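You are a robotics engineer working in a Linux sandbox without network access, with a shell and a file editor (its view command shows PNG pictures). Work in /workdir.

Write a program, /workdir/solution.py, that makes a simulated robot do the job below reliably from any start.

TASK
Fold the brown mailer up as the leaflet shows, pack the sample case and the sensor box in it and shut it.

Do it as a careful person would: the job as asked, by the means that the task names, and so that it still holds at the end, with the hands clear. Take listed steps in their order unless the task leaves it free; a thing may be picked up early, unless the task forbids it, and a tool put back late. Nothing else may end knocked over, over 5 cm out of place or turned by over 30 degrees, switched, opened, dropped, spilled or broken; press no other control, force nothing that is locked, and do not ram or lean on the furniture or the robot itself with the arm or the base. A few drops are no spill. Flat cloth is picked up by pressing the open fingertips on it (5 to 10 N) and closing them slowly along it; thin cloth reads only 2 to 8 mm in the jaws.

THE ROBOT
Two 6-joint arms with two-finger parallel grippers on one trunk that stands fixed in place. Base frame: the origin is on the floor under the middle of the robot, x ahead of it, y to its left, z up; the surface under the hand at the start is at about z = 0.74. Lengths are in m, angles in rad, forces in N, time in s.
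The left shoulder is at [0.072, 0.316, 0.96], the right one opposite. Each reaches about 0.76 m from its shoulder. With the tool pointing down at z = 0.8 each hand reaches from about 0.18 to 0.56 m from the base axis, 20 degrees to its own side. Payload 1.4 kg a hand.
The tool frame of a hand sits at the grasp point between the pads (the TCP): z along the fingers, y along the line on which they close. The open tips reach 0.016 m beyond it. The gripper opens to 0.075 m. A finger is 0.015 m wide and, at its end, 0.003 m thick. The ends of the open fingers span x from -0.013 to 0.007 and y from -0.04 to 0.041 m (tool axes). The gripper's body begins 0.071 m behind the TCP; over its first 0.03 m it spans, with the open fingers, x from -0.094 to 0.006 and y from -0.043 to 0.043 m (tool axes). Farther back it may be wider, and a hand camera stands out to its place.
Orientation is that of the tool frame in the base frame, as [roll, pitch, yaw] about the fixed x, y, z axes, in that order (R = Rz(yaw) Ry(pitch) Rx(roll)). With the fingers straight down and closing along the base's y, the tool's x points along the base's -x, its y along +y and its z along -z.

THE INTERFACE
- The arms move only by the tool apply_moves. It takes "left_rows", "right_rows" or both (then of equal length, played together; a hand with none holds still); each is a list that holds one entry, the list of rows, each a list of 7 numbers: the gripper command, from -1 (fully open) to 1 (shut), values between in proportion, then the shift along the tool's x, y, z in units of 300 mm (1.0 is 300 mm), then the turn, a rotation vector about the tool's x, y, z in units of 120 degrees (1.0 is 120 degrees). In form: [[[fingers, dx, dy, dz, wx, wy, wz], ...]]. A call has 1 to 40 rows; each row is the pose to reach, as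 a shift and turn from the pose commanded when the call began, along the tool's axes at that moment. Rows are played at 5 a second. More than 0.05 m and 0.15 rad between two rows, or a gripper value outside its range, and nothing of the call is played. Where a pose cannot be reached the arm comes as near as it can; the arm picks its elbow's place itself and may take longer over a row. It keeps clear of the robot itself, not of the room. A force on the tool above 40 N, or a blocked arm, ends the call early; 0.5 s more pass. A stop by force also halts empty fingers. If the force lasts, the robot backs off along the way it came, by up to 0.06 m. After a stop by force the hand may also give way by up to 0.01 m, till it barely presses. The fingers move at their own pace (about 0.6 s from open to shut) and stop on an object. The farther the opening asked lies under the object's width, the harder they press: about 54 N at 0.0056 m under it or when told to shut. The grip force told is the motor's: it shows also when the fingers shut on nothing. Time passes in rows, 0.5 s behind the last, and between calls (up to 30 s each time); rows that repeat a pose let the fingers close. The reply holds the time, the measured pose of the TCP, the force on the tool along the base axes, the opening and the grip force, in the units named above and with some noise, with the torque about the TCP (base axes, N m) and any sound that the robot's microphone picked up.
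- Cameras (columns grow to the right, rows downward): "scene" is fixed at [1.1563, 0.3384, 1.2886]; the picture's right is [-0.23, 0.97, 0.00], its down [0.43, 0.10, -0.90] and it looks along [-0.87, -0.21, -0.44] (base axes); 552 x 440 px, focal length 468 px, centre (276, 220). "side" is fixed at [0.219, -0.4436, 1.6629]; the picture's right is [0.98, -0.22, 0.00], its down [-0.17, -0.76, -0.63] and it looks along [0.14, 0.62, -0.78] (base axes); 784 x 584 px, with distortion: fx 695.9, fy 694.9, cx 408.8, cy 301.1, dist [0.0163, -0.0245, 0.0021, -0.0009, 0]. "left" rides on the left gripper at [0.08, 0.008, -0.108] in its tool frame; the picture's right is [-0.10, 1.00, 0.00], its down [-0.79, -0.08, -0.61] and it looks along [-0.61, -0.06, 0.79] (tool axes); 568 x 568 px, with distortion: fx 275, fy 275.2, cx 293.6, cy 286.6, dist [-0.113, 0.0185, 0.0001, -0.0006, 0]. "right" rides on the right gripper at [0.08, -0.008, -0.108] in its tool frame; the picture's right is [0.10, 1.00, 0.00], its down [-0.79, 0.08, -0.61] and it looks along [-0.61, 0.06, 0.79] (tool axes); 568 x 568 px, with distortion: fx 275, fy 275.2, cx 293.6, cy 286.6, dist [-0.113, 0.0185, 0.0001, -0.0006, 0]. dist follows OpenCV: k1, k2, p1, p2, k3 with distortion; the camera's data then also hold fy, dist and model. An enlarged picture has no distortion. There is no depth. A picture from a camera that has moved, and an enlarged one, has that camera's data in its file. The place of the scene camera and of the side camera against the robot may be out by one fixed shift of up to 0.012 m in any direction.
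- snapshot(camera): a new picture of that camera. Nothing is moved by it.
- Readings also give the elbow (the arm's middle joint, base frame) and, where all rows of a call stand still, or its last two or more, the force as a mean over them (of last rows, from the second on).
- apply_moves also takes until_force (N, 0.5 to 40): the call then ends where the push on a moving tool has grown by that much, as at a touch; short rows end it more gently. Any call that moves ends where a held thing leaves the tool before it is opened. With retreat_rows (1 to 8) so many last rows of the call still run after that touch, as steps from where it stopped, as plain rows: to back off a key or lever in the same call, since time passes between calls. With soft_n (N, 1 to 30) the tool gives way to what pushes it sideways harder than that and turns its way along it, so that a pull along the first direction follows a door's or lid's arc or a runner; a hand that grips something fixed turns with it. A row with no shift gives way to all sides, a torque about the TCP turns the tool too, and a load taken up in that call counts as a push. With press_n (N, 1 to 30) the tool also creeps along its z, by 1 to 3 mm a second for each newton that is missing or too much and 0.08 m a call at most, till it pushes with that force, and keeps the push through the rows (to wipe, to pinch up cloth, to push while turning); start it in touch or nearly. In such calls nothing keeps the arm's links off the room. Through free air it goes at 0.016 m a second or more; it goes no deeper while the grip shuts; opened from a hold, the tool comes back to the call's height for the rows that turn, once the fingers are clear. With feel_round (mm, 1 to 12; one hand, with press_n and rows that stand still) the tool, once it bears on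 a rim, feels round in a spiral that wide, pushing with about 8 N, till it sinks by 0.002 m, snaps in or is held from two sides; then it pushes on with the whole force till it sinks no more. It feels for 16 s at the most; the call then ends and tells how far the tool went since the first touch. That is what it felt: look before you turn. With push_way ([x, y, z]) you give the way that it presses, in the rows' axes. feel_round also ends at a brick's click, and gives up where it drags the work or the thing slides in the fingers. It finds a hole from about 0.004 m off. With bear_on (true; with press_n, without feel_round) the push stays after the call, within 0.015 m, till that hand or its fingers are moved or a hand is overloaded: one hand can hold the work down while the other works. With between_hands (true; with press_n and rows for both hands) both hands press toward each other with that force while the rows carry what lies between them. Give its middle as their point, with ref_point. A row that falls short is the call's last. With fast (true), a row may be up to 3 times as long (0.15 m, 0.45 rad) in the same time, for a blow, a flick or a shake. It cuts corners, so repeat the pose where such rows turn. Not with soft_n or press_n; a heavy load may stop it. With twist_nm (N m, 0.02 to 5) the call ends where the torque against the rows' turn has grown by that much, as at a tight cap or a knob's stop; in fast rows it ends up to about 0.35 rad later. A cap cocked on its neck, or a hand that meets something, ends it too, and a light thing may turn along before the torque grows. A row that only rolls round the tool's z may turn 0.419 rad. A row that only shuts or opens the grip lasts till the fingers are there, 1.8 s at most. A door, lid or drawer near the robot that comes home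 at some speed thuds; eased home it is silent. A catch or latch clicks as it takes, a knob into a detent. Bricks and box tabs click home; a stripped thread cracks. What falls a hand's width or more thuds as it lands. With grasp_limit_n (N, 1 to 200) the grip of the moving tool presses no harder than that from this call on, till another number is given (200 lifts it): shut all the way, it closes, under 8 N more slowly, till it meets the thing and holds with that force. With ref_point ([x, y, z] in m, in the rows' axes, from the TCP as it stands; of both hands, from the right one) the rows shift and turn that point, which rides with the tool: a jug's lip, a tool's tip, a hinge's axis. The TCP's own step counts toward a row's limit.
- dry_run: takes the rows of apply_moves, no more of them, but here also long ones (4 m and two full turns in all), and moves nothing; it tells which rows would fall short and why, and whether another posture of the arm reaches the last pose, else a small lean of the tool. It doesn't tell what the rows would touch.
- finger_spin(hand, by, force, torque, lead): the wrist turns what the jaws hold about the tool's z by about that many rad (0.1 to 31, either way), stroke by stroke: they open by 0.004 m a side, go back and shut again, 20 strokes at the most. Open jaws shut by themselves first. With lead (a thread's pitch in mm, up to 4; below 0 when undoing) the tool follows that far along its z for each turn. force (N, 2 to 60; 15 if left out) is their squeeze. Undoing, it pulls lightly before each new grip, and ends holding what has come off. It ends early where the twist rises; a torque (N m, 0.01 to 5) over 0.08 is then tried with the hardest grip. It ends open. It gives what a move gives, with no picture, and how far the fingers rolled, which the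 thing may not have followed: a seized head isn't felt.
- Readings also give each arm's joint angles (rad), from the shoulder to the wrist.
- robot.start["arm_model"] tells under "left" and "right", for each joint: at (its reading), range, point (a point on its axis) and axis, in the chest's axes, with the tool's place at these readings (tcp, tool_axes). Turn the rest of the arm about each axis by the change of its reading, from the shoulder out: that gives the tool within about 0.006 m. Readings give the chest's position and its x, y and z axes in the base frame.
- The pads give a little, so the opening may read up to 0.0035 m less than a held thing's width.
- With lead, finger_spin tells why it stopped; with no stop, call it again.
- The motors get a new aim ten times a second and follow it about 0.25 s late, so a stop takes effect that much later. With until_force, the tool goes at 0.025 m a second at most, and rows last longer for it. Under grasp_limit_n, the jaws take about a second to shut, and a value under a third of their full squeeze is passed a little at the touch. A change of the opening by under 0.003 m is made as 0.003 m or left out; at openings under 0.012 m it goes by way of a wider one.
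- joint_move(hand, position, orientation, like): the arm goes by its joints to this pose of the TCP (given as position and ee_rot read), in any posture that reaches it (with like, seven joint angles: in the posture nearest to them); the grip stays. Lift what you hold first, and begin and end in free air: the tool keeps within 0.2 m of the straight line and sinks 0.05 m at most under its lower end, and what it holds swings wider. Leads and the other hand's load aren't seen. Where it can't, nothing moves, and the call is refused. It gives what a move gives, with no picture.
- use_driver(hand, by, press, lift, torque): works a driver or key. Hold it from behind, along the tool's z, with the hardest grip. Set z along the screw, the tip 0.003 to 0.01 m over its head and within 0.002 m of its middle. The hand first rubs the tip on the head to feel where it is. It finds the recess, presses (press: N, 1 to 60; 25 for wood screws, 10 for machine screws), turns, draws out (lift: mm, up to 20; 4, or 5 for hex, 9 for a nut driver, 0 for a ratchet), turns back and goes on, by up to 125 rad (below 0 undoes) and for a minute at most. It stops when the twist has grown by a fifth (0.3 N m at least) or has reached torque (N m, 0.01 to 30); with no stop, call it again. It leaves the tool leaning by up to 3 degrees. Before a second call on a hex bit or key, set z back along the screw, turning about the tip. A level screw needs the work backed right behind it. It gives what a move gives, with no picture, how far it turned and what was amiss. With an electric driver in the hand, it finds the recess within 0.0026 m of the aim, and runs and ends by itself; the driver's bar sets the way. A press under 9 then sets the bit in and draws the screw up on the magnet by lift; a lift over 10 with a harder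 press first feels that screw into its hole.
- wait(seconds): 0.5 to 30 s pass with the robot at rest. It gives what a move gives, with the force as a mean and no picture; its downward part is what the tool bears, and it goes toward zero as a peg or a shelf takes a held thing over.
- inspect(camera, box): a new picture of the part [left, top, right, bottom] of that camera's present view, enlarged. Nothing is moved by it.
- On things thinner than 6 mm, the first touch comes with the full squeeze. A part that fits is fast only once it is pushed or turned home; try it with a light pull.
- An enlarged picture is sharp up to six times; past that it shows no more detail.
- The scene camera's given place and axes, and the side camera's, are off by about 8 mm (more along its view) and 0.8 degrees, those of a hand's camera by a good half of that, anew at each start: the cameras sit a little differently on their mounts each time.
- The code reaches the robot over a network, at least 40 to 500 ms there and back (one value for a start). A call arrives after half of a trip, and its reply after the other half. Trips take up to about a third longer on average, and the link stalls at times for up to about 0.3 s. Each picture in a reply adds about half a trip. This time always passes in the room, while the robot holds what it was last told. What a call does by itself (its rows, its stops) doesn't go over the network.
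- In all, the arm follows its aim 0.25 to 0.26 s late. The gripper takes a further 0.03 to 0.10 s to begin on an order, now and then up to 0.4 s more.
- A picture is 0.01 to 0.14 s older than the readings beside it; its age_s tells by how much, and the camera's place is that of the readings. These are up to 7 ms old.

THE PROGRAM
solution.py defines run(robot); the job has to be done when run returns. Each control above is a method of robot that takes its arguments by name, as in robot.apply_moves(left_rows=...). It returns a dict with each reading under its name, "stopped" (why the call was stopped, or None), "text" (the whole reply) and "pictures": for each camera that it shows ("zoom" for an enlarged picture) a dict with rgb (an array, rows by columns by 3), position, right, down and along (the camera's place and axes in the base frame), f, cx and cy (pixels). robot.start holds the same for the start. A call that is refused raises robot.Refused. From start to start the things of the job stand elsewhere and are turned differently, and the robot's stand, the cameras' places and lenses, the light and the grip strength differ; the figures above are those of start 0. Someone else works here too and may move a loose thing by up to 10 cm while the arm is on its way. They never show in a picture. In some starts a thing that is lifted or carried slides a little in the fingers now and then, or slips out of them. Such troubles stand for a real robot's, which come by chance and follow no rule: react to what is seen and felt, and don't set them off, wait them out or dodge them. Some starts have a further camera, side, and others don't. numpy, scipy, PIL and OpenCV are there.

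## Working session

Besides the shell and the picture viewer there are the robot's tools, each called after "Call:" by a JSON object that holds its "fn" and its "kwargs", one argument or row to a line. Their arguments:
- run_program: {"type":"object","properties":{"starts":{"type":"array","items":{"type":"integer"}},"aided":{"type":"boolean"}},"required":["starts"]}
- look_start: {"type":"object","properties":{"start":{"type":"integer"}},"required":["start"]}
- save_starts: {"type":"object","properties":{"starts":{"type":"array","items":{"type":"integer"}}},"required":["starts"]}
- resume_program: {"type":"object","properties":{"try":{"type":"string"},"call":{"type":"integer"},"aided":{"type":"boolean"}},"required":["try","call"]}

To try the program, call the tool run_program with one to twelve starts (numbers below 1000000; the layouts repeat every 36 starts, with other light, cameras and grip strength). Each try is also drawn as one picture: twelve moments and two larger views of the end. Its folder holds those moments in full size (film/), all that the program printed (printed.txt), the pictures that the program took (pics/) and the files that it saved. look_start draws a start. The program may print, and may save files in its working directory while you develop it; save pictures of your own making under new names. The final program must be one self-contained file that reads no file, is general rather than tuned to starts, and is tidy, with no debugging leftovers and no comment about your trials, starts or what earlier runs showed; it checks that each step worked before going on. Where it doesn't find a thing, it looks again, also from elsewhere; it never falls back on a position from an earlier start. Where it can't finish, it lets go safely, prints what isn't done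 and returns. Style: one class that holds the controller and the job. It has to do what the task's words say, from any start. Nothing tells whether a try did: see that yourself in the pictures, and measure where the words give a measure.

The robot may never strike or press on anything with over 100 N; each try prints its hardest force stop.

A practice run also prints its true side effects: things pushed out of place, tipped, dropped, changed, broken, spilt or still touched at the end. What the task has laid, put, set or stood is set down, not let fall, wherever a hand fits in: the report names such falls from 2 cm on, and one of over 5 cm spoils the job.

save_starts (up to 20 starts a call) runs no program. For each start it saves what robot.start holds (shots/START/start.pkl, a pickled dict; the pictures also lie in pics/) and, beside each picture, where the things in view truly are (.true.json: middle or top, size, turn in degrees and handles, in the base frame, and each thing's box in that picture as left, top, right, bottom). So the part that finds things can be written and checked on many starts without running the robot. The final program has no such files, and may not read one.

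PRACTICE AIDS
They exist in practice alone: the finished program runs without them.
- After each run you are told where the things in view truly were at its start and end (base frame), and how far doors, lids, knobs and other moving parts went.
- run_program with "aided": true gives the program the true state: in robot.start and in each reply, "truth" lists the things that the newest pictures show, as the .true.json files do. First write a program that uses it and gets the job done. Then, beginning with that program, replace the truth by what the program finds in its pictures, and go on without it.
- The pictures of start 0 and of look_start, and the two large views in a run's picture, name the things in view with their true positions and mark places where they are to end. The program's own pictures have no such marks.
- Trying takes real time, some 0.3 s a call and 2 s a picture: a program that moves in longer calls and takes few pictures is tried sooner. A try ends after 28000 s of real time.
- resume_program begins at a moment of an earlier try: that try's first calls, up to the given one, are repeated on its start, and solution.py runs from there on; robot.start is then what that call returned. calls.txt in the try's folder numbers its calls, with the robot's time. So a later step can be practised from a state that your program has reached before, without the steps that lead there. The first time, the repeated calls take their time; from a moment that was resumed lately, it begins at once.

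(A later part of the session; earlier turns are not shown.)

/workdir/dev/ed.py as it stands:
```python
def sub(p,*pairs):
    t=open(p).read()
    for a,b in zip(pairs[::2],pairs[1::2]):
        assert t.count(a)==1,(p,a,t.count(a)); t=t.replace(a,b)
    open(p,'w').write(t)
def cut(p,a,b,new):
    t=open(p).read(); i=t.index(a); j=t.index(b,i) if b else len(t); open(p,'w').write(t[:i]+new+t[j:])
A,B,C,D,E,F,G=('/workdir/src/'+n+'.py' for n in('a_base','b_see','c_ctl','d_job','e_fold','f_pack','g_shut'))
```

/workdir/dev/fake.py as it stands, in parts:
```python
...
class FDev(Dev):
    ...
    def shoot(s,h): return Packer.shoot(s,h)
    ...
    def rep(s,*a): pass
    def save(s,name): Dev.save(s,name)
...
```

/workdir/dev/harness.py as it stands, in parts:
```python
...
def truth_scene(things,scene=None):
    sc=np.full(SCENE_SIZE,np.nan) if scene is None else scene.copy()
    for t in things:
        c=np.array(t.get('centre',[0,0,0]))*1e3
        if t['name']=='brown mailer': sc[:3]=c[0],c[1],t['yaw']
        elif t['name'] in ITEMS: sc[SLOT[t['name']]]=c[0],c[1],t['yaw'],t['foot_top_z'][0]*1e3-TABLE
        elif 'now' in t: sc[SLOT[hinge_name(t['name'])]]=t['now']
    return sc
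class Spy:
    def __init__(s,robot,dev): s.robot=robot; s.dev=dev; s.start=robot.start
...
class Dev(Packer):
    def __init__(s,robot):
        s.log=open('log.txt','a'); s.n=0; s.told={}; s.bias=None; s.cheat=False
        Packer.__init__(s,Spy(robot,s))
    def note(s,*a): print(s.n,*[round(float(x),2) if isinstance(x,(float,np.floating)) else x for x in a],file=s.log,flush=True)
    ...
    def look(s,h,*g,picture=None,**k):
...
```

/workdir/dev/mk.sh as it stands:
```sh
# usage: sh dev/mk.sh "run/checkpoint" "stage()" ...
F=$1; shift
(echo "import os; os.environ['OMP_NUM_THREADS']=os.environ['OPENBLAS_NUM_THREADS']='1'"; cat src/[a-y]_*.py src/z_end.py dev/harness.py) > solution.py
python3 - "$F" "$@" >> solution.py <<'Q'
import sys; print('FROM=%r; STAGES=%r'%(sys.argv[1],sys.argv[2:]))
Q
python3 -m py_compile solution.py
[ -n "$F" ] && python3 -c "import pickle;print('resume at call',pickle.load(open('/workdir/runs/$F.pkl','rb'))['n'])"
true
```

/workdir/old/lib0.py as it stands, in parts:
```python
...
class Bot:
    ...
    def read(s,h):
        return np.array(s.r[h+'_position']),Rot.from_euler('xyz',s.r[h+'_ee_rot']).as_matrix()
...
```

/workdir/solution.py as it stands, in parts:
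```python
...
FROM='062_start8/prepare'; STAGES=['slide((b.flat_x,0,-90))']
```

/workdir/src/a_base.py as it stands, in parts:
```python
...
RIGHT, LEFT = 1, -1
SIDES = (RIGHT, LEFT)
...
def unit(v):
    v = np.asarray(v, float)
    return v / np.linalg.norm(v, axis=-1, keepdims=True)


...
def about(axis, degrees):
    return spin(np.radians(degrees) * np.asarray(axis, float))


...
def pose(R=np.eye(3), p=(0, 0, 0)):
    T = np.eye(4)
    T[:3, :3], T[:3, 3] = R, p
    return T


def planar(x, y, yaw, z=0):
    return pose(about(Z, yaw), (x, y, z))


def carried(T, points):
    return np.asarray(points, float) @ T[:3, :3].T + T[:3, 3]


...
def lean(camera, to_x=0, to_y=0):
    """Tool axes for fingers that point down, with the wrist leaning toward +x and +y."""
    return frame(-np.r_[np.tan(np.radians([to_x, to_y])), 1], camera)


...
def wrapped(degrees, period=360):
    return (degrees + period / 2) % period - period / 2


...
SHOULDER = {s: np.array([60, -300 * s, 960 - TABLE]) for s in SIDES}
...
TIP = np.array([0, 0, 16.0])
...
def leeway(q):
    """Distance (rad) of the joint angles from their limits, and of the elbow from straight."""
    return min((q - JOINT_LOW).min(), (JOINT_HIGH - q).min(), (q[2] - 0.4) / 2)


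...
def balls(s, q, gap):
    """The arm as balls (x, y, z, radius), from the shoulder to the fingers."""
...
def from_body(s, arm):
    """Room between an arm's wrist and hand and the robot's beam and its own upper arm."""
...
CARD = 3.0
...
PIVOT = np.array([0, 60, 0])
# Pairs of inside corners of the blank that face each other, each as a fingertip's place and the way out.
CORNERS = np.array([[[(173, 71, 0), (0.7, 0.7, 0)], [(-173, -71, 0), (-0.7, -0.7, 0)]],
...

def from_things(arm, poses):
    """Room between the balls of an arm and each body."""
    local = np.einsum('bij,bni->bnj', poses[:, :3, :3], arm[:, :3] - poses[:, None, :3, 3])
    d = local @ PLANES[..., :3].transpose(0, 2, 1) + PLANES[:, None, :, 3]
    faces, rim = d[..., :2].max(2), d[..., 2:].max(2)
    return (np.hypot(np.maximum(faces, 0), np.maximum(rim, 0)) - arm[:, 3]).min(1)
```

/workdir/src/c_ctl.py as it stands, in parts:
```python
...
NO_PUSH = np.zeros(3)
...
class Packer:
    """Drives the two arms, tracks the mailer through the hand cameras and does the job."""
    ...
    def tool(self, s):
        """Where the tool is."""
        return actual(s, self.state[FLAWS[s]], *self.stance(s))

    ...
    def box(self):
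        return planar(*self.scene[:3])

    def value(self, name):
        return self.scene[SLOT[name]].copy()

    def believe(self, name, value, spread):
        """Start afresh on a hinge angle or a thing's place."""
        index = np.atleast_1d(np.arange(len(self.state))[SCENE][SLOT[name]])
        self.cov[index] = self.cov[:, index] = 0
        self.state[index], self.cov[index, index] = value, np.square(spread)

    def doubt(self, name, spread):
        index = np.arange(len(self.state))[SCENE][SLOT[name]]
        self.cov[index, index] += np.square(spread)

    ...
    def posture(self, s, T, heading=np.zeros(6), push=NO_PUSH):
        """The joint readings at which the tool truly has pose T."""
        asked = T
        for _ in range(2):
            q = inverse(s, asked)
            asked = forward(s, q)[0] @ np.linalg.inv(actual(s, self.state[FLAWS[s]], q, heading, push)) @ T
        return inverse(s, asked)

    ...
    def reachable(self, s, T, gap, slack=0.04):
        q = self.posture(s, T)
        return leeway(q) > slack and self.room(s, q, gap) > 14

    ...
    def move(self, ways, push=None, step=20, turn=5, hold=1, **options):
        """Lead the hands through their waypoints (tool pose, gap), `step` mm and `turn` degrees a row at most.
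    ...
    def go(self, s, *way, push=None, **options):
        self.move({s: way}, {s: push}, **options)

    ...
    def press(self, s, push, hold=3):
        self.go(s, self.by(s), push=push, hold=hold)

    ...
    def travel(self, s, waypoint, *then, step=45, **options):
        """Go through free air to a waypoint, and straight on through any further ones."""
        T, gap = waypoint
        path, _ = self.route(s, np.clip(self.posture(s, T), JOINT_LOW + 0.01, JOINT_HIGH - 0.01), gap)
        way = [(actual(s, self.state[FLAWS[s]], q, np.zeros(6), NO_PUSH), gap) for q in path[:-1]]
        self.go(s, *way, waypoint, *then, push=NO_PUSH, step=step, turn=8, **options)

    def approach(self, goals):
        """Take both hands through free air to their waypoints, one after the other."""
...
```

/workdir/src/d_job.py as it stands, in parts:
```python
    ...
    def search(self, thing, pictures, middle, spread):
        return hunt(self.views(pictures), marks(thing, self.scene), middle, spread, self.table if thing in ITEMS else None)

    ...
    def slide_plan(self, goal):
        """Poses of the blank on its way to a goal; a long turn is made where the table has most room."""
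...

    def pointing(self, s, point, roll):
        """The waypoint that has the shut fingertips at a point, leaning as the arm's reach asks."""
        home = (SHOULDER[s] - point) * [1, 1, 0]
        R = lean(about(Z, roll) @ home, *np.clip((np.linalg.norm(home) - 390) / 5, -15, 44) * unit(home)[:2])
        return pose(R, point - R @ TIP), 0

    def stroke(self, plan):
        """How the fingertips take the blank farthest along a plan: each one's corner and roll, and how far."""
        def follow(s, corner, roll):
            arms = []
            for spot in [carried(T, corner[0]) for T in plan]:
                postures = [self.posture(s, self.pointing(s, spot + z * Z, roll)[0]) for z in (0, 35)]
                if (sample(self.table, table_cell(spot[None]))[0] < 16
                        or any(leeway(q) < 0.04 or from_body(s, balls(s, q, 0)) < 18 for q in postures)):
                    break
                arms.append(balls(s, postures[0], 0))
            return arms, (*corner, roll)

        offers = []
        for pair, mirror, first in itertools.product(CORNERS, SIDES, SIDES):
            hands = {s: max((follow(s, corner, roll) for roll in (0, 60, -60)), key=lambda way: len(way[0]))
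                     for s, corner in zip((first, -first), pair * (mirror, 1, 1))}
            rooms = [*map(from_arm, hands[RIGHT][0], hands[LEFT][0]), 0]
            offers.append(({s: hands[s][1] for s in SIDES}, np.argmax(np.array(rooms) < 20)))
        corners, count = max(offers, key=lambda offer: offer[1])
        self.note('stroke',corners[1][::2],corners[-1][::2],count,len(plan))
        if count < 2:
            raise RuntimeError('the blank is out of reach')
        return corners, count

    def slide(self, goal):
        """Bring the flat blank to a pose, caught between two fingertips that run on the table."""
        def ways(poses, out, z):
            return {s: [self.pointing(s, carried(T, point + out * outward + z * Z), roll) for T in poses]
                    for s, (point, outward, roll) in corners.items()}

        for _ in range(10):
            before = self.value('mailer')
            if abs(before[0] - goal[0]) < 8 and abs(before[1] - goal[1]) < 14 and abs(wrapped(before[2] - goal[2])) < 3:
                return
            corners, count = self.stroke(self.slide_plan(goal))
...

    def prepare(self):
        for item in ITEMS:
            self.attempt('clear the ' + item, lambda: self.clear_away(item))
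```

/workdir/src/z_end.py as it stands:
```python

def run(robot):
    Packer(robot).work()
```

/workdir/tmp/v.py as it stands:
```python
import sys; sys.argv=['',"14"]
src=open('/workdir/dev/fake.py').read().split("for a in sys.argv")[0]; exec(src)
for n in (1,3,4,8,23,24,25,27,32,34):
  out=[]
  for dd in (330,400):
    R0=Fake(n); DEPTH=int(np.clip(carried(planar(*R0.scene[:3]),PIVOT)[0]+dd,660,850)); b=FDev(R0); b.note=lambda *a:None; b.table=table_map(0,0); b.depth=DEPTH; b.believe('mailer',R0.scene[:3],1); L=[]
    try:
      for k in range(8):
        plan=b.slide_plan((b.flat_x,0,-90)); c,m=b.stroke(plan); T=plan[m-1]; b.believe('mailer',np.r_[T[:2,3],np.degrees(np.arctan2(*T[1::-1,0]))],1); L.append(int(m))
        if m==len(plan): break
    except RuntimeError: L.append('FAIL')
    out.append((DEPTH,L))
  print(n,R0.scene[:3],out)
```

Call:
{"fn": "resume_program", "kwargs": {
  "try": "062_start8",
  "call": 56,
  "aided": true
}}

```text
start 8: the program crashed; ended at 146 s after 0 calls; force stops 0; side effects: none; picture: runs/063_start8/film.png
truly, at the start (base frame, m): brown mailer middle [0.535, 0.203, 0.741], turned 97.0 degrees; sample case middle [0.545, 0.495, 0.749], turned -177.0 degrees; brown mailer inside top [0.531, 0.202, 0.743], turned 97.0 degrees; sensor box middle [0.704, -0.14, 0.75], turned 39.0 degrees; brown mailer right lid wing middle [0.324, 0.299, 0.741], turned to 0.0 degrees (shut 90.0, open 0.0); brown mailer right back ear middle [0.421, 0.325, 0.741], turned to 0.0 degrees (shut 90.0, open 0.0); brown mailer right inner wall middle [0.509, 0.413, 0.741], turned to 0.0 degrees (shut 90.0, open 0.0); brown mailer right wall top middle [0.513, 0.378, 0.741], turned to 0.0 degrees (shut 90.0, open 0.0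); brown mailer tuck flap middle [0.247, 0.168, 0.741], turned to -0.0 degrees (shut 90.0, open 0.0)
truly, at the end (base frame, m): brown mailer middle [0.535, 0.203, 0.741], turned 97.0 degrees; sample case middle [0.398, 0.559, 0.749], turned -90.0 degrees; brown mailer inside top [0.531, 0.202, 0.743], turned 97.0 degrees; sensor box middle [0.446, -0.371, 0.75], turned 30.0 degrees; brown mailer right lid wing middle [0.324, 0.299, 0.741], turned to 0.0 degrees (shut 90.0, open 0.0); brown mailer right back ear middle [0.421, 0.325, 0.741], turned to 0.0 degrees (shut 90.0, open 0.0); brown mailer lid middle [0.34, 0.179, 0.741], turned to -0.0 degrees (shut 90.0, open 0.0); brown mailer back wall middle [0.436, 0.191, 0.741], turned to -0.0 degrees (shut 90.0, open 0.0); brown mailer tuck flap middle [0.247, 0.168, 0.741], turned to -0.0 degrees (shut 90.0, open 0.0); brown mailer right outer wall middle [0.518, 0.343, 0.741], turned to 0.0 degrees (shut 90.0, open 0.0); brown mailer right wall top middle [0.513, 0.378, 0.741], turned to 0.0 degrees (shut 90.0, open 0.0); brown mailer right inner wall middle [0.509, 0.413, 0.741], turned to 0.0 degrees (shut 90.0, open 0.0); brown mailer left lid wing middle [0.353, 0.058, 0.741], turned to 0.0 degrees (shut 90.0, open 0.0); brown mailer left back ear middle [0.454, 0.057, 0.741], turned to 0.0 degrees (shut 90.0, open 0.0); brown mailer right front ear middle [0.616, 0.348, 0.741], turned to -0.0 degrees (shut 90.0, open 0.0); brown mailer front wall middle [0.633, 0.215, 0.741], turned to 0.0 degrees (shut 90.0, open 0.0)
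truly, parts that move: brown mailer right lid wing turns from 90 (shut) to 0 (open) degrees: 0 at the start, 0 to 0 on the way, 0 at the end; brown mailer right back ear turns from 90 (shut) to 0 (open) degrees: 0 at the start, 0 to 0 on the way, 0 at the end; brown mailer right inner wall turns from 90 (shut) to 0 (open) degrees: 0 at the start, 0 to 0 on the way, 0 at the end; brown mailer right wall top turns from 90 (shut) to 0 (open) degrees: 0 at the start, 0 to 0 on the way, 0 at the end; brown mailer tuck flap turns from 90 (shut) to 0 (open) degrees: -0 at the start, -0 to -0 on the way, -0 at the end; brown mailer left inner wall turns from 90 (shut) to 0 (open) degrees: 0 at the start, 0 to 0 on the way, 0 at the end; brown mailer left lid wing turns from 90 (shut) to 0 (open) degrees: 0 at the start, 0 to 0 on the way, 0 at the end; brown mailer left back ear turns from 90 (shut) to 0 (open) degrees: 0 at the start, 0 to 0 on the way, 0 at the end
Traceback (most recent call last):
  File "solution.py", line 1260, in run
    b=Dev(robot)
  File "solution.py", line 1215, in __init__
    Packer.__init__(s,Spy(robot,s))
    ~~~~~~~~~~~~~~~^^^^^^^^^^^^^^^^
  File "solution.py", line 583, in __init__
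    self.mount = {s: np.linalg.inv(self.sent[s]) @ mounted(self.reply['pictures'][NAME[s]]) for s in SIDES}
                                                           ~~~~~~~~~~~~~~~~~~~~~~^^^^^^^^^
KeyError: 'right'
```

```bash
cd /workdir; cat > dev/log.sh <<'E'
# usage: sh dev/log.sh [n runs] [grep -v pattern]
for d in $(ls -dt runs/* | head -${1:-1} | sort); do echo $d; grep -Ev "${2:-^$}" $d/log.txt | sed -E 's/\[ +/[/g; s/ +\]/]/g; s/  +/ /g; s/\. / /g; s/\.\]/]/g; s/ look / /' | cut -c1-${W:-170}; done
E
sh dev/log.sh
```

```text
runs/063_start8
```

```bash
cd /workdir; python3 - <<'E'
exec(open('dev/ed.py').read())
sub('dev/harness.py',"        Packer.__init__(s,Spy(robot,s))\n","        s.robot=Spy(robot,s)\n        if not FROM: Packer.__init__(s,s.robot)\n")
E
sh dev/mk.sh "062_start8/prepare" "slide((b.flat_x,0,-90))"
```

```text
resume at call 56
```

Call:
{"fn": "resume_program", "kwargs": {
  "try": "062_start8",
  "call": 56,
  "aided": true
}}

```text
start 8: the program ran to its end; ended at 269 s after 56 calls; force stops 1, the hardest at 40 N; side effects: none; picture: runs/064_start8/film.png
truly, at the start (base frame, m): brown mailer middle [0.535, 0.203, 0.741], turned 97.0 degrees; sample case middle [0.545, 0.495, 0.749], turned -177.0 degrees; brown mailer inside top [0.531, 0.202, 0.743], turned 97.0 degrees; sensor box middle [0.704, -0.14, 0.75], turned 39.0 degrees; brown mailer right lid wing middle [0.324, 0.299, 0.741], turned to 0.0 degrees (shut 90.0, open 0.0); brown mailer right back ear middle [0.421, 0.325, 0.741], turned to 0.0 degrees (shut 90.0, open 0.0); brown mailer right inner wall middle [0.509, 0.413, 0.741], turned to 0.0 degrees (shut 90.0, open 0.0); brown mailer right wall top middle [0.513, 0.378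, 0.741], turned to 0.0 degrees (shut 90.0, open 0.0); brown mailer tuck flap middle [0.247, 0.168, 0.741], turned to -0.0 degrees (shut 90.0, open 0.0)
truly, at the end (base frame, m): brown mailer middle [0.359, 0.018, 0.742], turned -138.0 degrees; sample case middle [0.398, 0.559, 0.749], turned -90.0 degrees; brown mailer inside top [0.362, 0.015, 0.743], turned -138.0 degrees; sensor box middle [0.446, -0.371, 0.75], turned 30.0 degrees; brown mailer left front ear middle [0.393, 0.181, 0.742], turned to 0.0 degrees (shut 90.0, open 0.0); brown mailer right lid wing middle [0.403, -0.21, 0.742], turned to 0.0 degrees (shut 90.0, open 0.0); brown mailer left wall top middle [0.49, 0.137, 0.742], turned to 0.6 degrees (shut 90.0, open 0.0); brown mailer tuck flap middle [0.555, -0.197, 0.742], turned to 0.0 degrees (shut 90.0, open 0.0); brown mailer left outer wall middle [0.463, 0.113, 0.742], turned to -0.0 degrees (shut 90.0, open 0.0); brown mailer left inner wall middle [0.516, 0.161, 0.742], turned to 0.0 degrees (shut 90.0, open 0.0); brown mailer lid middle [0.491, -0.128, 0.742], turned to 0.0 degrees (shut 90.0, open 0.0); brown mailer right back ear middle [0.325, -0.145, 0.742], turned to 0.0 degrees (shut 90.0, open 0.0); brown mailer front wall middle [0.293, 0.091, 0.742], turned to -0.0 degrees (shut 90.0, open 0.0); brown mailer back wall middle [0.426, -0.056, 0.742], turned to -0.0 degrees (shut 90.0, open 0.0); brown mailer left back ear middle [0.525, 0.036, 0.742], turned to 0.1 degrees (shut 90.0, open 0.0); brown mailer left lid wing middle [0.582, -0.047, 0.742], turned to 0.0 degrees (shut 90.0, open 0.0)
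truly, parts that move: brown mailer right lid wing turns from 90 (shut) to 0 (open) degrees: 0 at the start, 0 to 0 on the way, 0 at the end; brown mailer right back ear turns from 90 (shut) to 0 (open) degrees: 0 at the start, 0 to 0 on the way, 0 at the end; brown mailer right inner wall turns from 90 (shut) to 0 (open) degrees: 0 at the start, 0 to 0 on the way, 0 at the end; brown mailer right wall top turns from 90 (shut) to 0 (open) degrees: 0 at the start, 0 to 0 on the way, 0 at the end; brown mailer tuck flap turns from 90 (shut) to 0 (open) degrees: -0 at the start, -0 to -0 on the way, 0 at the end; brown mailer lid turns from 90 (shut) to 0 (open) degrees: -0 at the start, -0 to 0.1 on the way, 0 at the end; brown mailer back wall turns from 90 (shut) to 0 (open) degrees: -0 at the start, -0.1 to -0 on the way, -0 at the end; brown mailer right outer wall turns from 90 (shut) to 0 (open) degrees: 0 at the start, -4 to 0 on the way, -0.7 at the end
File "solution.py", line 734, in play
    raise RuntimeError('a hand met something: ' + str(stopped))
RuntimeError: a hand met something: stopped in row 20 (right hand): the force on the tool passed its limit at 40 N (the readings are from after the stop); the commanded pose is now the measured one
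```

```bash
cd /workdir; sh dev/log.sh
```

```text
runs/064_start8
56 == slide((b.flat_x,0,-90))
56 stroke (array([-173., 71., 0]), 60) (array([173., -71., 0]), 0) 15 29
59 r 0.95 d[1.8 -2.2 -0.1] box[550.5 198.1 96.6] e[15.5 -4.9 -0.4]
60 l 0.96 d[-0.4 -0.3 0.3] box[550.4 198.1 96.6] e[15.4 -4.9 -0.4]
64 r err [2 -5.4 8] gap 0.0 true box[462 28 165] ro:-4
64 l err [-0.7 -21.3 3.9] gap 0.0 true box[462 28 165] ro:-4
65 expected [471.8 59.9 176.3]
66 r 0.20 d[0 0 0] box[471.8 59.9 176.3] e[9.8 31.9 11.3]
67 l 0.94 d[29 8.7 0.1] box[478.5 26 164.7] e[16.5 -2 -0.3] senso[461.9 -372.4 29.7](0.9)e[15.9 -1.4 -0.3]
70 r 0.92 d[-0.9 -0.7 -0.2] box[478.1 25.5 164.7] e[16.1 -2.5 -0.3] sampl[416.1 555.4 269.9](0.7)e[18.1 -3.6 -0.1]
71 l 0.93 d[-0 0.2 0.1] box[478.2 25.6 164.7] e[16.2 -2.4 -0.3]
71 stroke (array([-99., 256., 0]), 60) (array([-0., -121., 0]), 0) 12 18
74 r 0.94 d[0.1 -0.2 -0.2] box[478.3 25.5 164.7] e[16.3 -2.5 -0.3]
75 l 0.89 d[-7.8 1.5 -0.1] box[472 28.8 165] e[10 0.8 -0]
78 r err [-7.6 26.4 5.2] gap 0.0 true box[384 0 -151]
78 l err [-5.6 0.9 4.9] gap 0.0 true box[384 0 -151]
79 expected [421 37.3 -128.4]
80 r 0.12 d[0 0 0] box[421 37.3 -128.4] e[37 37.3 22.6]
81 l 0.06 d[0 0 0] box[421 37.3 -128.4] e[37 37.3 22.6]
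84 r 0.06 d[0 0 0] box[421 37.3 -128.4] e[37 37.3 22.6]
85 l 0.30 d[0 0 0] box[421 37.3 -128.4] e[37 37.3 22.6]
104 r 0.92 d[-2.6 -0.7 -0.3] box[400.2 -2.2 -151.5] e[16.2 -2.2 -0.5]
105 l 0.91 d[-0.4 0.3 0.1] box[400 -2 -151.4] e[16 -2 -0.4]
105 stroke (array([101., 257., 0]), 0) (array([-173., -71., 0]), 0) 12 12
108 r 0.84 d[-1.3 0.6 -0.3] box[400 -1.9 -151.6] e[16 -1.9 -0.6]
109 l 0.92 d[-0.3 0.7 0.1] box[399.8 -1.7 -151.6] e[15.8 -1.7 -0.6]
112 > stopped in row 20 (right hand): the force on the tool passed its limit at 40 N (the readings are from after the stop); the commanded pose is now the measured one
112 Traceback (most recent call last):
 File "solution.py", line 1265, in run
 b.note('==',st); eval('b.'+st); b.save(''.join(c for c in st if c.isalnum() or c in '-_'))
 ~~~~^^^^^^^^^
 File "<string>", line 1, in <module>
 File "solution.py", line 1166, in slide
 self.move(ways(plan, 0, -1), step=12, hold=2)
 ~~~~~~~~~^^^^^^^^^^^^^^^^^^^^^^^^^^^^^^^^^^^^
 File "solution.py", line 702, in move
 self.play(rows, options)
 ~~~~~~~~~^^^^^^^^^^^^^^^
 File "solution.py", line 1248, in play
 Packer.play(s,rows,options)
 ~~~~~~~~~~~^^^^^^^^^^^^^^^^
 File "solution.py", line 734, in play
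 raise RuntimeError('a hand met something: ' + str(stopped))
RuntimeError: a hand met something: stopped in row 20 (right hand): the force on the tool passed its limit at 40 N (the readings are from after the stop); the commanded p
```

View /workdir/runs/064_start8/film.png

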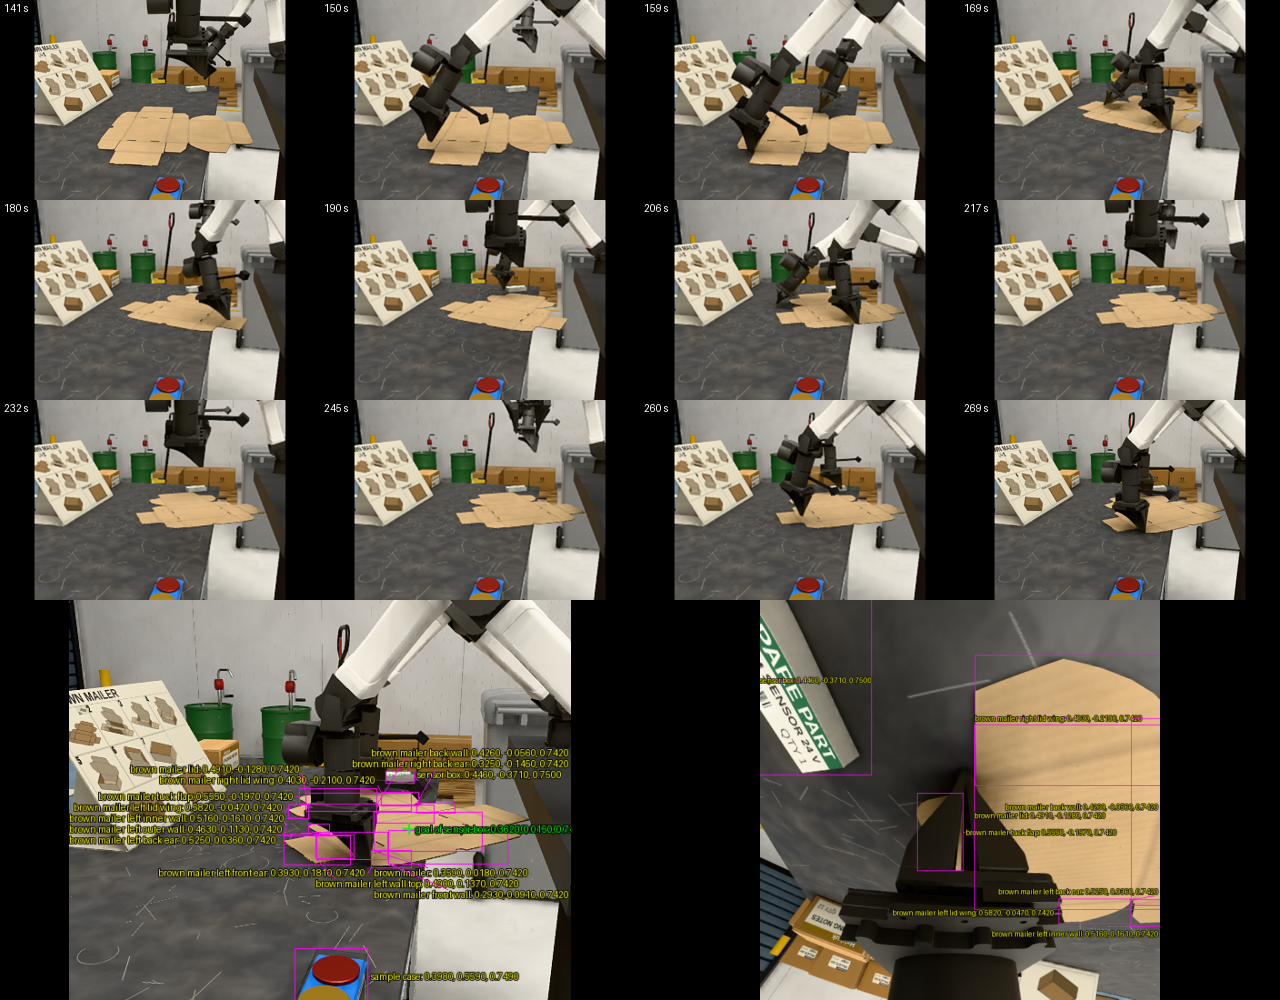

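```bash
cd /workdir; sed -n '58,66p;108,114p' runs/064_start8/calls.txt | cut -c1-260; ls runs/064_start8 runs/064_start8/film
```

```text
58 155.6 s apply_moves
59 155.7 s snapshot
60 156.3 s snapshot
61 158.7 s apply_moves
62 160.3 s apply_moves
63 169.2 s apply_moves
64 170.8 s apply_moves
65 172.7 s apply_moves
66 172.9 s snapshot
108 260.1 s snapshot
109 260.5 s snapshot
110 262.9 s apply_moves
111 264.6 s apply_moves
112 269.3 s apply_moves
runs/064_start8:
calls.txt
film
film.png
log.txt
looks
pics
printed.txt
solution.py

runs/064_start8/film:
00_141s.png
01_150s.png
02_159s.png
03_169s.png
04_180s.png
05_190s.png
06_206s.png
07_217s.png
08_232s.png
09_245s.png
10_260s.png
11_269s.png
```

```bash
cd /workdir; sed -i 's#dev/harness.py) >#dev/harness.py dev/exp.py) >#' dev/mk.sh; cat > dev/exp.py <<'E'
def fric(b):
    s=LEFT; b.look(s); k=1
    for name,R,gap,N in (('vert shut',lean(Y),0,3),('vert open',lean(Y),60,3),('vert shut',lean(Y),0,8),('vert open',lean(Y),60,8),('cam-lean',lean(Y,0,15),0,5),('cam-lean',lean(Y,0,15),0,5),('anti-lean',lean(-Y,0,15),0,5),('anti-lean',lean(-X,0,15),0,5),('table',lean(Y),0,2),('table',lean(Y),0,6)):
        p=carried(b.box,(0,70,3)); k=-k
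        if name=='table': p=np.array([420,470+25*k,0.])
        if name=='anti-lean' and not b.reachable(s,pose(R,p-R@TIP),0): R=lean(-X-Y,0,15)
        W=lambda d:(pose(R,p+d-R@TIP),gap)
        b.travel(s,W(30*Z)); b.look(s); b.go(s,W(8*Z),W(0*Z),step=6); z0=carried(b.tool(s),TIP)[2]; b.press(s,-N*Z); t0=carried(b.tool(s),TIP); q0=truth_scene(b.truth)[:3]
        b.go(s,W(k*50*Y),step=5,hold=2); t1=carried(b.tool(s),TIP); q1=truth_scene(b.truth)[:3]
        b.note('F',name,N,'z0 %.1f z1 %.1f'%(z0,t0[2]),'tool',t1-t0,'blank',carried(planar(*q1),(0,70,0))-carried(planar(*q0),(0,70,0)),q1[2]-q0[2])
        b.go(s,(pose(R,t1+35*Z-R@TIP),gap),push=NO_PUSH); b.doubt('mailer',(10,25,3)); b.look(s)
Dev.fric=fric
E
sh dev/mk.sh "062_start8/prepare" "fric()"
```

```text
resume at call 56
```

Call:
{"fn": "resume_program", "kwargs": {
  "try": "062_start8",
  "call": 56,
  "aided": true
}}

```text
start 8: the program ran to its end; ended at 257 s after 67 calls; force stops 1, the hardest at 40 N; side effects: none; picture: runs/065_start8/film.png
truly, at the start (base frame, m): brown mailer middle [0.535, 0.203, 0.741], turned 97.0 degrees; sample case middle [0.545, 0.495, 0.749], turned -177.0 degrees; brown mailer inside top [0.531, 0.202, 0.743], turned 97.0 degrees; sensor box middle [0.704, -0.14, 0.75], turned 39.0 degrees; brown mailer right lid wing middle [0.324, 0.299, 0.741], turned to 0.0 degrees (shut 90.0, open 0.0); brown mailer right back ear middle [0.421, 0.325, 0.741], turned to 0.0 degrees (shut 90.0, open 0.0); brown mailer right inner wall middle [0.509, 0.413, 0.741], turned to 0.0 degrees (shut 90.0, open 0.0); brown mailer right wall top middle [0.513, 0.378, 0.741], turned to 0.0 degrees (shut 90.0, open 0.0); brown mailer tuck flap middle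 [0.247, 0.168, 0.741], turned to -0.0 degrees (shut 90.0, open 0.0)
truly, at the end (base frame, m): brown mailer middle [0.556, 0.202, 0.742], turned 96.0 degrees; sample case middle [0.396, 0.56, 0.749], turned -90.0 degrees; brown mailer inside top [0.552, 0.201, 0.743], turned 96.0 degrees; sensor box middle [0.446, -0.371, 0.75], turned 30.0 degrees; brown mailer right inner wall middle [0.535, 0.413, 0.742], turned to 0.0 degrees (shut 90.0, open 0.0); brown mailer right back ear middle [0.446, 0.326, 0.742], turned to 0.1 degrees (shut 90.0, open 0.0); brown mailer right wall top middle [0.539, 0.378, 0.742], turned to 0.0 degrees (shut 90.0, open 0.0); brown mailer right lid wing middle [0.347, 0.303, 0.742], turned to 0.0 degrees (shut 90.0, open 0.0); brown mailer right outer wall middle [0.542, 0.342, 0.742], turned to 0.0 degrees (shut 90.0, open 0.0); brown mailer right front ear middle [0.64, 0.346, 0.742], turned to 0.0 degrees (shut 90.0, open 0.0); brown mailer back wall middle [0.458, 0.192, 0.742], turned to 0.0 degrees (shut 90.0, open 0.0); brown mailer lid middle [0.361, 0.182, 0.741], turned to -0.0 degrees (shut 90.0, open 0.0); brown mailer tuck flap middle [0.268, 0.173, 0.741], turned to -0.0 degrees (shut 90.0, open 0.0); brown mailer front wall middle [0.655, 0.212, 0.742], turned to -0.0 degrees (shut 90.0, open 0.0); brown mailer left lid wing middle [0.372, 0.061, 0.742], turned to 0.0 degrees (shut 90.0, open 0.0); brown mailer left inner wall middle [0.578, -0.009, 0.742], turned to -0.0 degrees (shut 90.0, open 0.0)
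truly, parts that move: brown mailer right lid wing turns from 90 (shut) to 0 (open) degrees: 0 at the start, 0 to 0 on the way, 0 at the end; brown mailer right back ear turns from 90 (shut) to 0 (open) degrees: 0 at the start, 0 to 0.1 on the way, 0.1 at the end; brown mailer right inner wall turns from 90 (shut) to 0 (open) degrees: 0 at the start, 0 to 0 on the way, 0 at the end; brown mailer right wall top turns from 90 (shut) to 0 (open) degrees: 0 at the start, 0 to 0 on the way, 0 at the end; brown mailer tuck flap turns from 90 (shut) to 0 (open) degrees: -0 at the start, -0 to -0 on the way, -0 at the end; brown mailer lid turns from 90 (shut) to 0 (open) degrees: -0 at the start, -0 to -0 on the way, -0 at the end; brown mailer back wall turns from 90 (shut) to 0 (open) degrees: -0 at the start, -0 to -0 on the way, 0 at the end; brown mailer right outer wall turns from 90 (shut) to 0 (open) degrees: 0 at the start, 0 to 0 on the way, 0 at the end
  File "solution.py", line 734, in play
    raise RuntimeError('a hand met something: ' + str(stopped))
RuntimeError: a hand met something: stopped in row 4 (left hand): the force on the tool passed its limit at 40 N (the readings are from after the stop); the commanded pose is now the measured one
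```

```bash
cd /workdir; sh dev/log.sh 1 look
```

```text
runs/065_start8
56 == fric()
62 F vert shut 3 z0 3.5 z1 4.0 tool [2 -41.8 0] blank [1 -26 0] 0.0
69 F vert open 3 z0 3.7 z1 4.3 tool [1.7 39 0.4] blank [-0.1 31.2 0] -1.0
76 F vert shut 8 z0 4.0 z1 4.8 tool [0.5 -31.6 -0.2] blank [1 -25 0] 0.0
83 F vert open 8 z0 3.9 z1 4.5 tool [5 22.8 1.4] blank [3 20 0] 0.0
90 F cam-lean 5 z0 5.5 z1 6.1 tool [2.5 -28.8 -1.2] blank [3 -23 0] 0.0
97 F cam-lean 5 z0 5.2 z1 5.3 tool [5.9 31.2 1.2] blank [4 24 0] 0.0
104 F anti-lean 5 z0 6.0 z1 5.7 tool [10.7 -35.6 0.5] blank [8 -31 0] 0.0
111 F anti-lean 5 z0 4.7 z1 4.4 tool [3.4 36.4 0.4] blank [3 28 0] 0.0
118 F table 2 z0 1.1 z1 1.3 tool [2.7 -40.6 -0.4] blank [0 0 0] 0.0
123 > stopped in row 4 (left hand): the force on the tool passed its limit at 40 N (the readings are from after the stop); the commanded pose is now the measured one
123 "solution.py", line 1275, in fric
 ~~~~^^^^^^^^^^^^^^^^^^^^^^^^
 File "solution.py", line 737, in go
 self.move({s: way}, {s: push}, **options)
 ~~~~~~~~~^^^^^^^^^^^^^^^^^^^^^^^^^^^^^^^^
 File "solution.py", line 702, in move
 self.play(rows, options)
 ~~~~~~~~~^^^^^^^^^^^^^^^
 File "solution.py", line 1248, in play
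 Packer.play(s,rows,options)
 ~~~~~~~~~~~^^^^^^^^^^^^^^^^
 File "solution.py", line 734, in play
 raise RuntimeError('a hand met something: ' + str(stopped))
RuntimeError: a hand met something: stopped in row 4 (left hand): the force on the tool passed its limit at 40 N (the readings are from after the stop); the commanded pos
```

```bash
cd /workdir; echo > dev/exp.py; python3 - <<'E'
exec(open('dev/ed.py').read())
cut(A,"# Pairs of inside","def from_things",'''# Spots on small panels far out: fingertips that press there turn the blank with the least slip.
SPOTS = np.array([(s * x, y, CARD) for x, y in ((136, 98), (136, -98), (124, 205)) for s in SIDES])


''')
cut(D,"    def pointing","    def prepare",'''    def pointing(self, s, point, roll):
        """The waypoint that has the shut fingertips on a point, leaning as the arm's reach asks."""
        home = (SHOULDER[s] - point) * [1, 1, 0]
        R = lean(about(Z, roll) @ home, *np.clip((np.linalg.norm(home) - 390) / 5, -15, 44) * unit(home)[:2])
        return pose(R, point + 7 * np.hypot(*R[:2, 2]) * Z - R @ TIP), 0

    def stroke(self, plan):
        """How the fingertips take the blank farthest along a plan: each one's spot and roll, and how far."""
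        def follow(s, spot, roll):
            arms = []
            for point in [carried(T, spot) for T in plan]:
                postures = [self.posture(s, self.pointing(s, point + z * Z, roll)[0]) for z in (0, 35)]
                if (point[0] < self.depth - 525
                        or any(leeway(q) < 0.05 or from_body(s, balls(s, q, 0)) < 20 for q in postures)):
                    break
                arms.append(balls(s, postures[0], 0))
            return arms, spot, roll

        offers = []
        for right, left in itertools.product(*[[max((follow(s, spot, roll) for roll in (0, 60, -60)),
                                                    key=lambda way: len(way[0])) for spot in SPOTS] for s in SIDES]):
            rooms = np.array([*map(from_arm, right[0], left[0]), 0])
            if np.linalg.norm(right[1] - left[1]) > 240:
                offers.append(({RIGHT: right[1:], LEFT: left[1:]}, np.argmax(rooms < 25)))
        spots, count = max(offers, key=lambda offer: offer[1])
        self.note('stroke',spots[1],spots[-1],count,len(plan))
        if count < 2:
            raise RuntimeError('the blank is out of reach')
        return spots, count

    def slide(self, goal, force=5):
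        """Bring the flat blank to a pose with two fingertips that press on it."""
        def ways(poses, z=0):
            return {s: [self.pointing(s, carried(T, spot + z * Z), roll) for T in poses] for s, (spot, roll) in spots.items()}

        for _ in range(14):
            before = self.value('mailer')
            if abs(before[0] - goal[0]) < 8 and abs(before[1] - goal[1]) < 14 and abs(wrapped(before[2] - goal[2])) < 3:
                return
            spots, count = self.stroke(self.slide_plan(goal))
            self.approach({s: way[0] for s, way in ways([self.box], 35).items()})
            if max([self.look(s)['mailer'] for s in SIDES]) < 0.5:
                raise RuntimeError('the mailer is not where it was')
            if np.linalg.norm(self.value('mailer') - before) > 15:
                continue
            plan = self.slide_plan(goal)[:count]
            self.move(ways(plan[:1], 4), step=8, hold=0)
            self.move(ways(plan[:1]), {s: -force * Z for s in SIDES}, hold=2)
            drag = {s: self.box[:3, :3].T @ unit(carried(plan[-1], spot) - carried(plan[-2], spot))
                    for s, (spot, _) in spots.items()}
            self.move(ways(plan), {s: force * (0.55 * drag[s] - Z) for s in SIDES}, step=12, hold=2)
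            self.rep(1); self.rep(-1)
            self.move(ways(plan[-1:], 35), {s: NO_PUSH for s in SIDES}, step=10)
            place = np.r_[plan[-1][:2, 3], before[2] + wrapped(np.degrees(np.arctan2(*plan[-1][1::-1, 0])) - before[2])]
            self.note('expected',place)
            pictures = [self.shoot(s) for s in SIDES]
            place, _ = self.search('blank', pictures, (place + before) / 2, abs(place - before) / 2 + (30, 30, 8))
            self.believe('mailer', place, (12, 12, 4))
            if max([self.look(s, picture=picture)['mailer'] for s, picture in zip(SIDES, pictures)]) < 0.5:
                raise RuntimeError('the mailer is not where it was')
        raise RuntimeError('the blank does not come into place')

''')
E
sh dev/mk.sh "" "survey()" "prepare()" "slide((b.flat_x,0,-90))"; python3 tmp/v.py; sh dev/mk.sh "062_start8/prepare" "slide((b.flat_x,0,-90))"
```

```text
1 [411. 107.  25.] [(715, [21]), (785, [16, 5])]
3 [397. 145.  21.] [(705, [21]), (775, [17, 5])]
4 [ 467.   94. -165.] [(812, [13]), (850, [14])]
8 [535. 203.  97.] [(805, [17, 14]), (850, [24, 6])]
23 [358. 316. 154.] [(661, [19, 4]), (731, [17, 5])]
24 [ 375. -133.   33.] [(672, [18, 4]), (742, [17, 5])]
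25 [393.  61. -12.] [(735, [15]), (805, [14])]
27 [539.  43.  94.] [(809, [16, 14]), (850, [14, 15, 2])]
32 [498.  -7.  46.] [(784, [18, 5]), (850, [17, 6])]
34 [ 372.  141. -177.] [(705, [16]), (775, [15])]
resume at call 56
```

Call:
{"fn": "resume_program", "kwargs": {
  "try": "062_start8",
  "call": 56,
  "aided": true
}}

```text
start 8: the program ran to its end; ended at 170 s after 8 calls; force stops 1, the hardest at 40 N; side effects: none; picture: runs/066_start8/film.png
truly, at the start (base frame, m): brown mailer middle [0.535, 0.203, 0.741], turned 97.0 degrees; sample case middle [0.545, 0.495, 0.749], turned -177.0 degrees; brown mailer inside top [0.531, 0.202, 0.743], turned 97.0 degrees; sensor box middle [0.704, -0.14, 0.75], turned 39.0 degrees; brown mailer right lid wing middle [0.324, 0.299, 0.741], turned to 0.0 degrees (shut 90.0, open 0.0); brown mailer right back ear middle [0.421, 0.325, 0.741], turned to 0.0 degrees (shut 90.0, open 0.0); brown mailer right inner wall middle [0.509, 0.413, 0.741], turned to 0.0 degrees (shut 90.0, open 0.0); brown mailer right wall top middle [0.513, 0.378, 0.741], turned to 0.0 degrees (shut 90.0, open 0.0); brown mailer tuck flap middle [0.247, 0.168, 0.741], turned to -0.0 degrees (shut 90.0, open 0.0)
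truly, at the end (base frame, m): brown mailer middle [0.476, 0.22, 0.742], turned 106.0 degrees; sample case middle [0.398, 0.559, 0.749], turned -90.0 degrees; brown mailer inside top [0.473, 0.219, 0.743], turned 106.0 degrees; sensor box middle [0.446, -0.371, 0.75], turned 30.0 degrees; brown mailer left front ear middle [0.607, 0.117, 0.742], turned to -0.0 degrees (shut 90.0, open 0.0); brown mailer left outer wall middle [0.515, 0.085, 0.742], turned to 0.0 degrees (shut 90.0, open 0.0); brown mailer left wall top middle [0.525, 0.05, 0.742], turned to 0.0 degrees (shut 90.0, open 0.0); brown mailer front wall middle [0.571, 0.247, 0.742], turned to 0.0 degrees (shut 90.0, open 0.0); brown mailer left inner wall middle [0.535, 0.016, 0.742], turned to -0.0 degrees (shut 90.0, open 0.0); brown mailer left back ear middle [0.419, 0.064, 0.742], turned to 0.0 degrees (shut 90.0, open 0.0); brown mailer back wall middle [0.381, 0.193, 0.742], turned to 0.0 degrees (shut 90.0, open 0.0); brown mailer right front ear middle [0.534, 0.377, 0.742], turned to 0.0 degrees (shut 90.0, open 0.0); brown mailer left lid wing middle [0.32, 0.049, 0.742], turned to 0.0 degrees (shut 90.0, open 0.0); brown mailer right outer wall middle [0.438, 0.356, 0.742], turned to -0.0 degrees (shut 90.0, open 0.0); brown mailer lid middle [0.288, 0.166, 0.741], turned to -0.0 degrees (shut 90.0, open 0.0); brown mailer right wall top middle [0.428, 0.39, 0.742], turned to 0.0 degrees (shut 90.0, open 0.0)
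truly, parts that move: brown mailer right lid wing turns from 90 (shut) to 0 (open) degrees: 0 at the start, 0 to 0 on the way, 0 at the end; brown mailer right back ear turns from 90 (shut) to 0 (open) degrees: 0 at the start, 0 to 0 on the way, 0 at the end; brown mailer right inner wall turns from 90 (shut) to 0 (open) degrees: 0 at the start, 0 to 0 on the way, 0 at the end; brown mailer right wall top turns from 90 (shut) to 0 (open) degrees: 0 at the start, 0 to 0 on the way, 0 at the end; brown mailer tuck flap turns from 90 (shut) to 0 (open) degrees: -0 at the start, -0 to -0 on the way, -0 at the end; brown mailer lid turns from 90 (shut) to 0 (open) degrees: -0 at the start, -0 to -0 on the way, -0 at the end; brown mailer back wall turns from 90 (shut) to 0 (open) degrees: -0 at the start, -0 to -0 on the way, 0 at the end; brown mailer right outer wall turns from 90 (shut) to 0 (open) degrees: 0 at the start, 0 to 0 on the way, -0 at the end
 File "solution.py", line 732, in play
    raise RuntimeError('a hand met something: ' + str(stopped))
RuntimeError: a hand met something: stopped in row 5 (right hand): the force on the tool passed its limit at 40 N (the readings are from after the stop); the commanded pose is now the measured one
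```

```bash
cd /workdir; sh dev/log.sh 1 "look l"
```

```text
runs/066_start8
56 == slide((b.flat_x,0,-90))
56 stroke (array([-124., 205., 3]), 60) (array([-136., -98., 3]), 60) 24 29
59 r 0.90 d[1.5 -0.6 0.1] box[550.7 198.6 96.6] e[15.7 -4.4 -0.4]
64 > stopped in row 5 (right hand): the force on the tool passed its limit at 40 N (the readings are from after the stop); the commanded pose is now the measured one
64 b.note('==',st); eval('b.'+st); b.save(''.join(c for c in st if c.isalnum() or c in '-_'))
 ~~~~^^^^^^^^^
 File "<string>", line 1, in <module>
 File "solution.py", line 1165, in slide
 self.move(ways(plan), {s: force * (0.55 * drag[s] - Z) for s in SIDES}, step=12, hold=2)
 ~~~~~~~~~^^^^^^^^^^^^^^^^^^^^^^^^^^^^^^^^^^^^^^^^^^^^^^^^^^^^^^^^^^^^^^^^^^^^^^^^^^^^^^^
 File "solution.py", line 700, in move
 self.play(rows, options)
 ~~~~~~~~~^^^^^^^^^^^^^^^
 File "solution.py", line 1247, in play
 Packer.play(s,rows,options)
 ~~~~~~~~~~~^^^^^^^^^^^^^^^^
 File "solution.py", line 732, in play
 raise RuntimeError('a hand met something: ' + str(stopped))
RuntimeError: a hand met something: stopped in row 5 (right hand): the force on the tool passed its limit at 40 N (the readings are from after the stop); the commanded po
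```

```bash
cd /workdir; tail -9 runs/066_start8/calls.txt; python3 -c "
from PIL import Image;import glob
F=sorted(glob.glob('runs/066_start8/film/*'))[-6:];I=[Image.open(f) for f in F];w,h=I[0].size;print(F,w,h);S=Image.new('RGB',(3*480,2*384))
for k,i in enumerate(I):S.paste(i.resize((480,384)),(k%3*480,k//3*384))
S.save('tmp/a.png')"
```

```text
56 145.5 s apply_moves
57 150.7 s apply_moves
58 155.5 s apply_moves
59 155.6 s snapshot
60 156.1 s snapshot
61 158.0 s apply_moves
62 159.3 s apply_moves
63 168.1 s apply_moves
64 169.6 s apply_moves
['runs/066_start8/film/06_159s.png', 'runs/066_start8/film/07_168s.png', 'runs/066_start8/film/08_168s.png', 'runs/066_start8/film/09_168s.png', 'runs/066_start8/film/10_170s.png', 'runs/066_start8/film/11_170s.png'] 640 400
```

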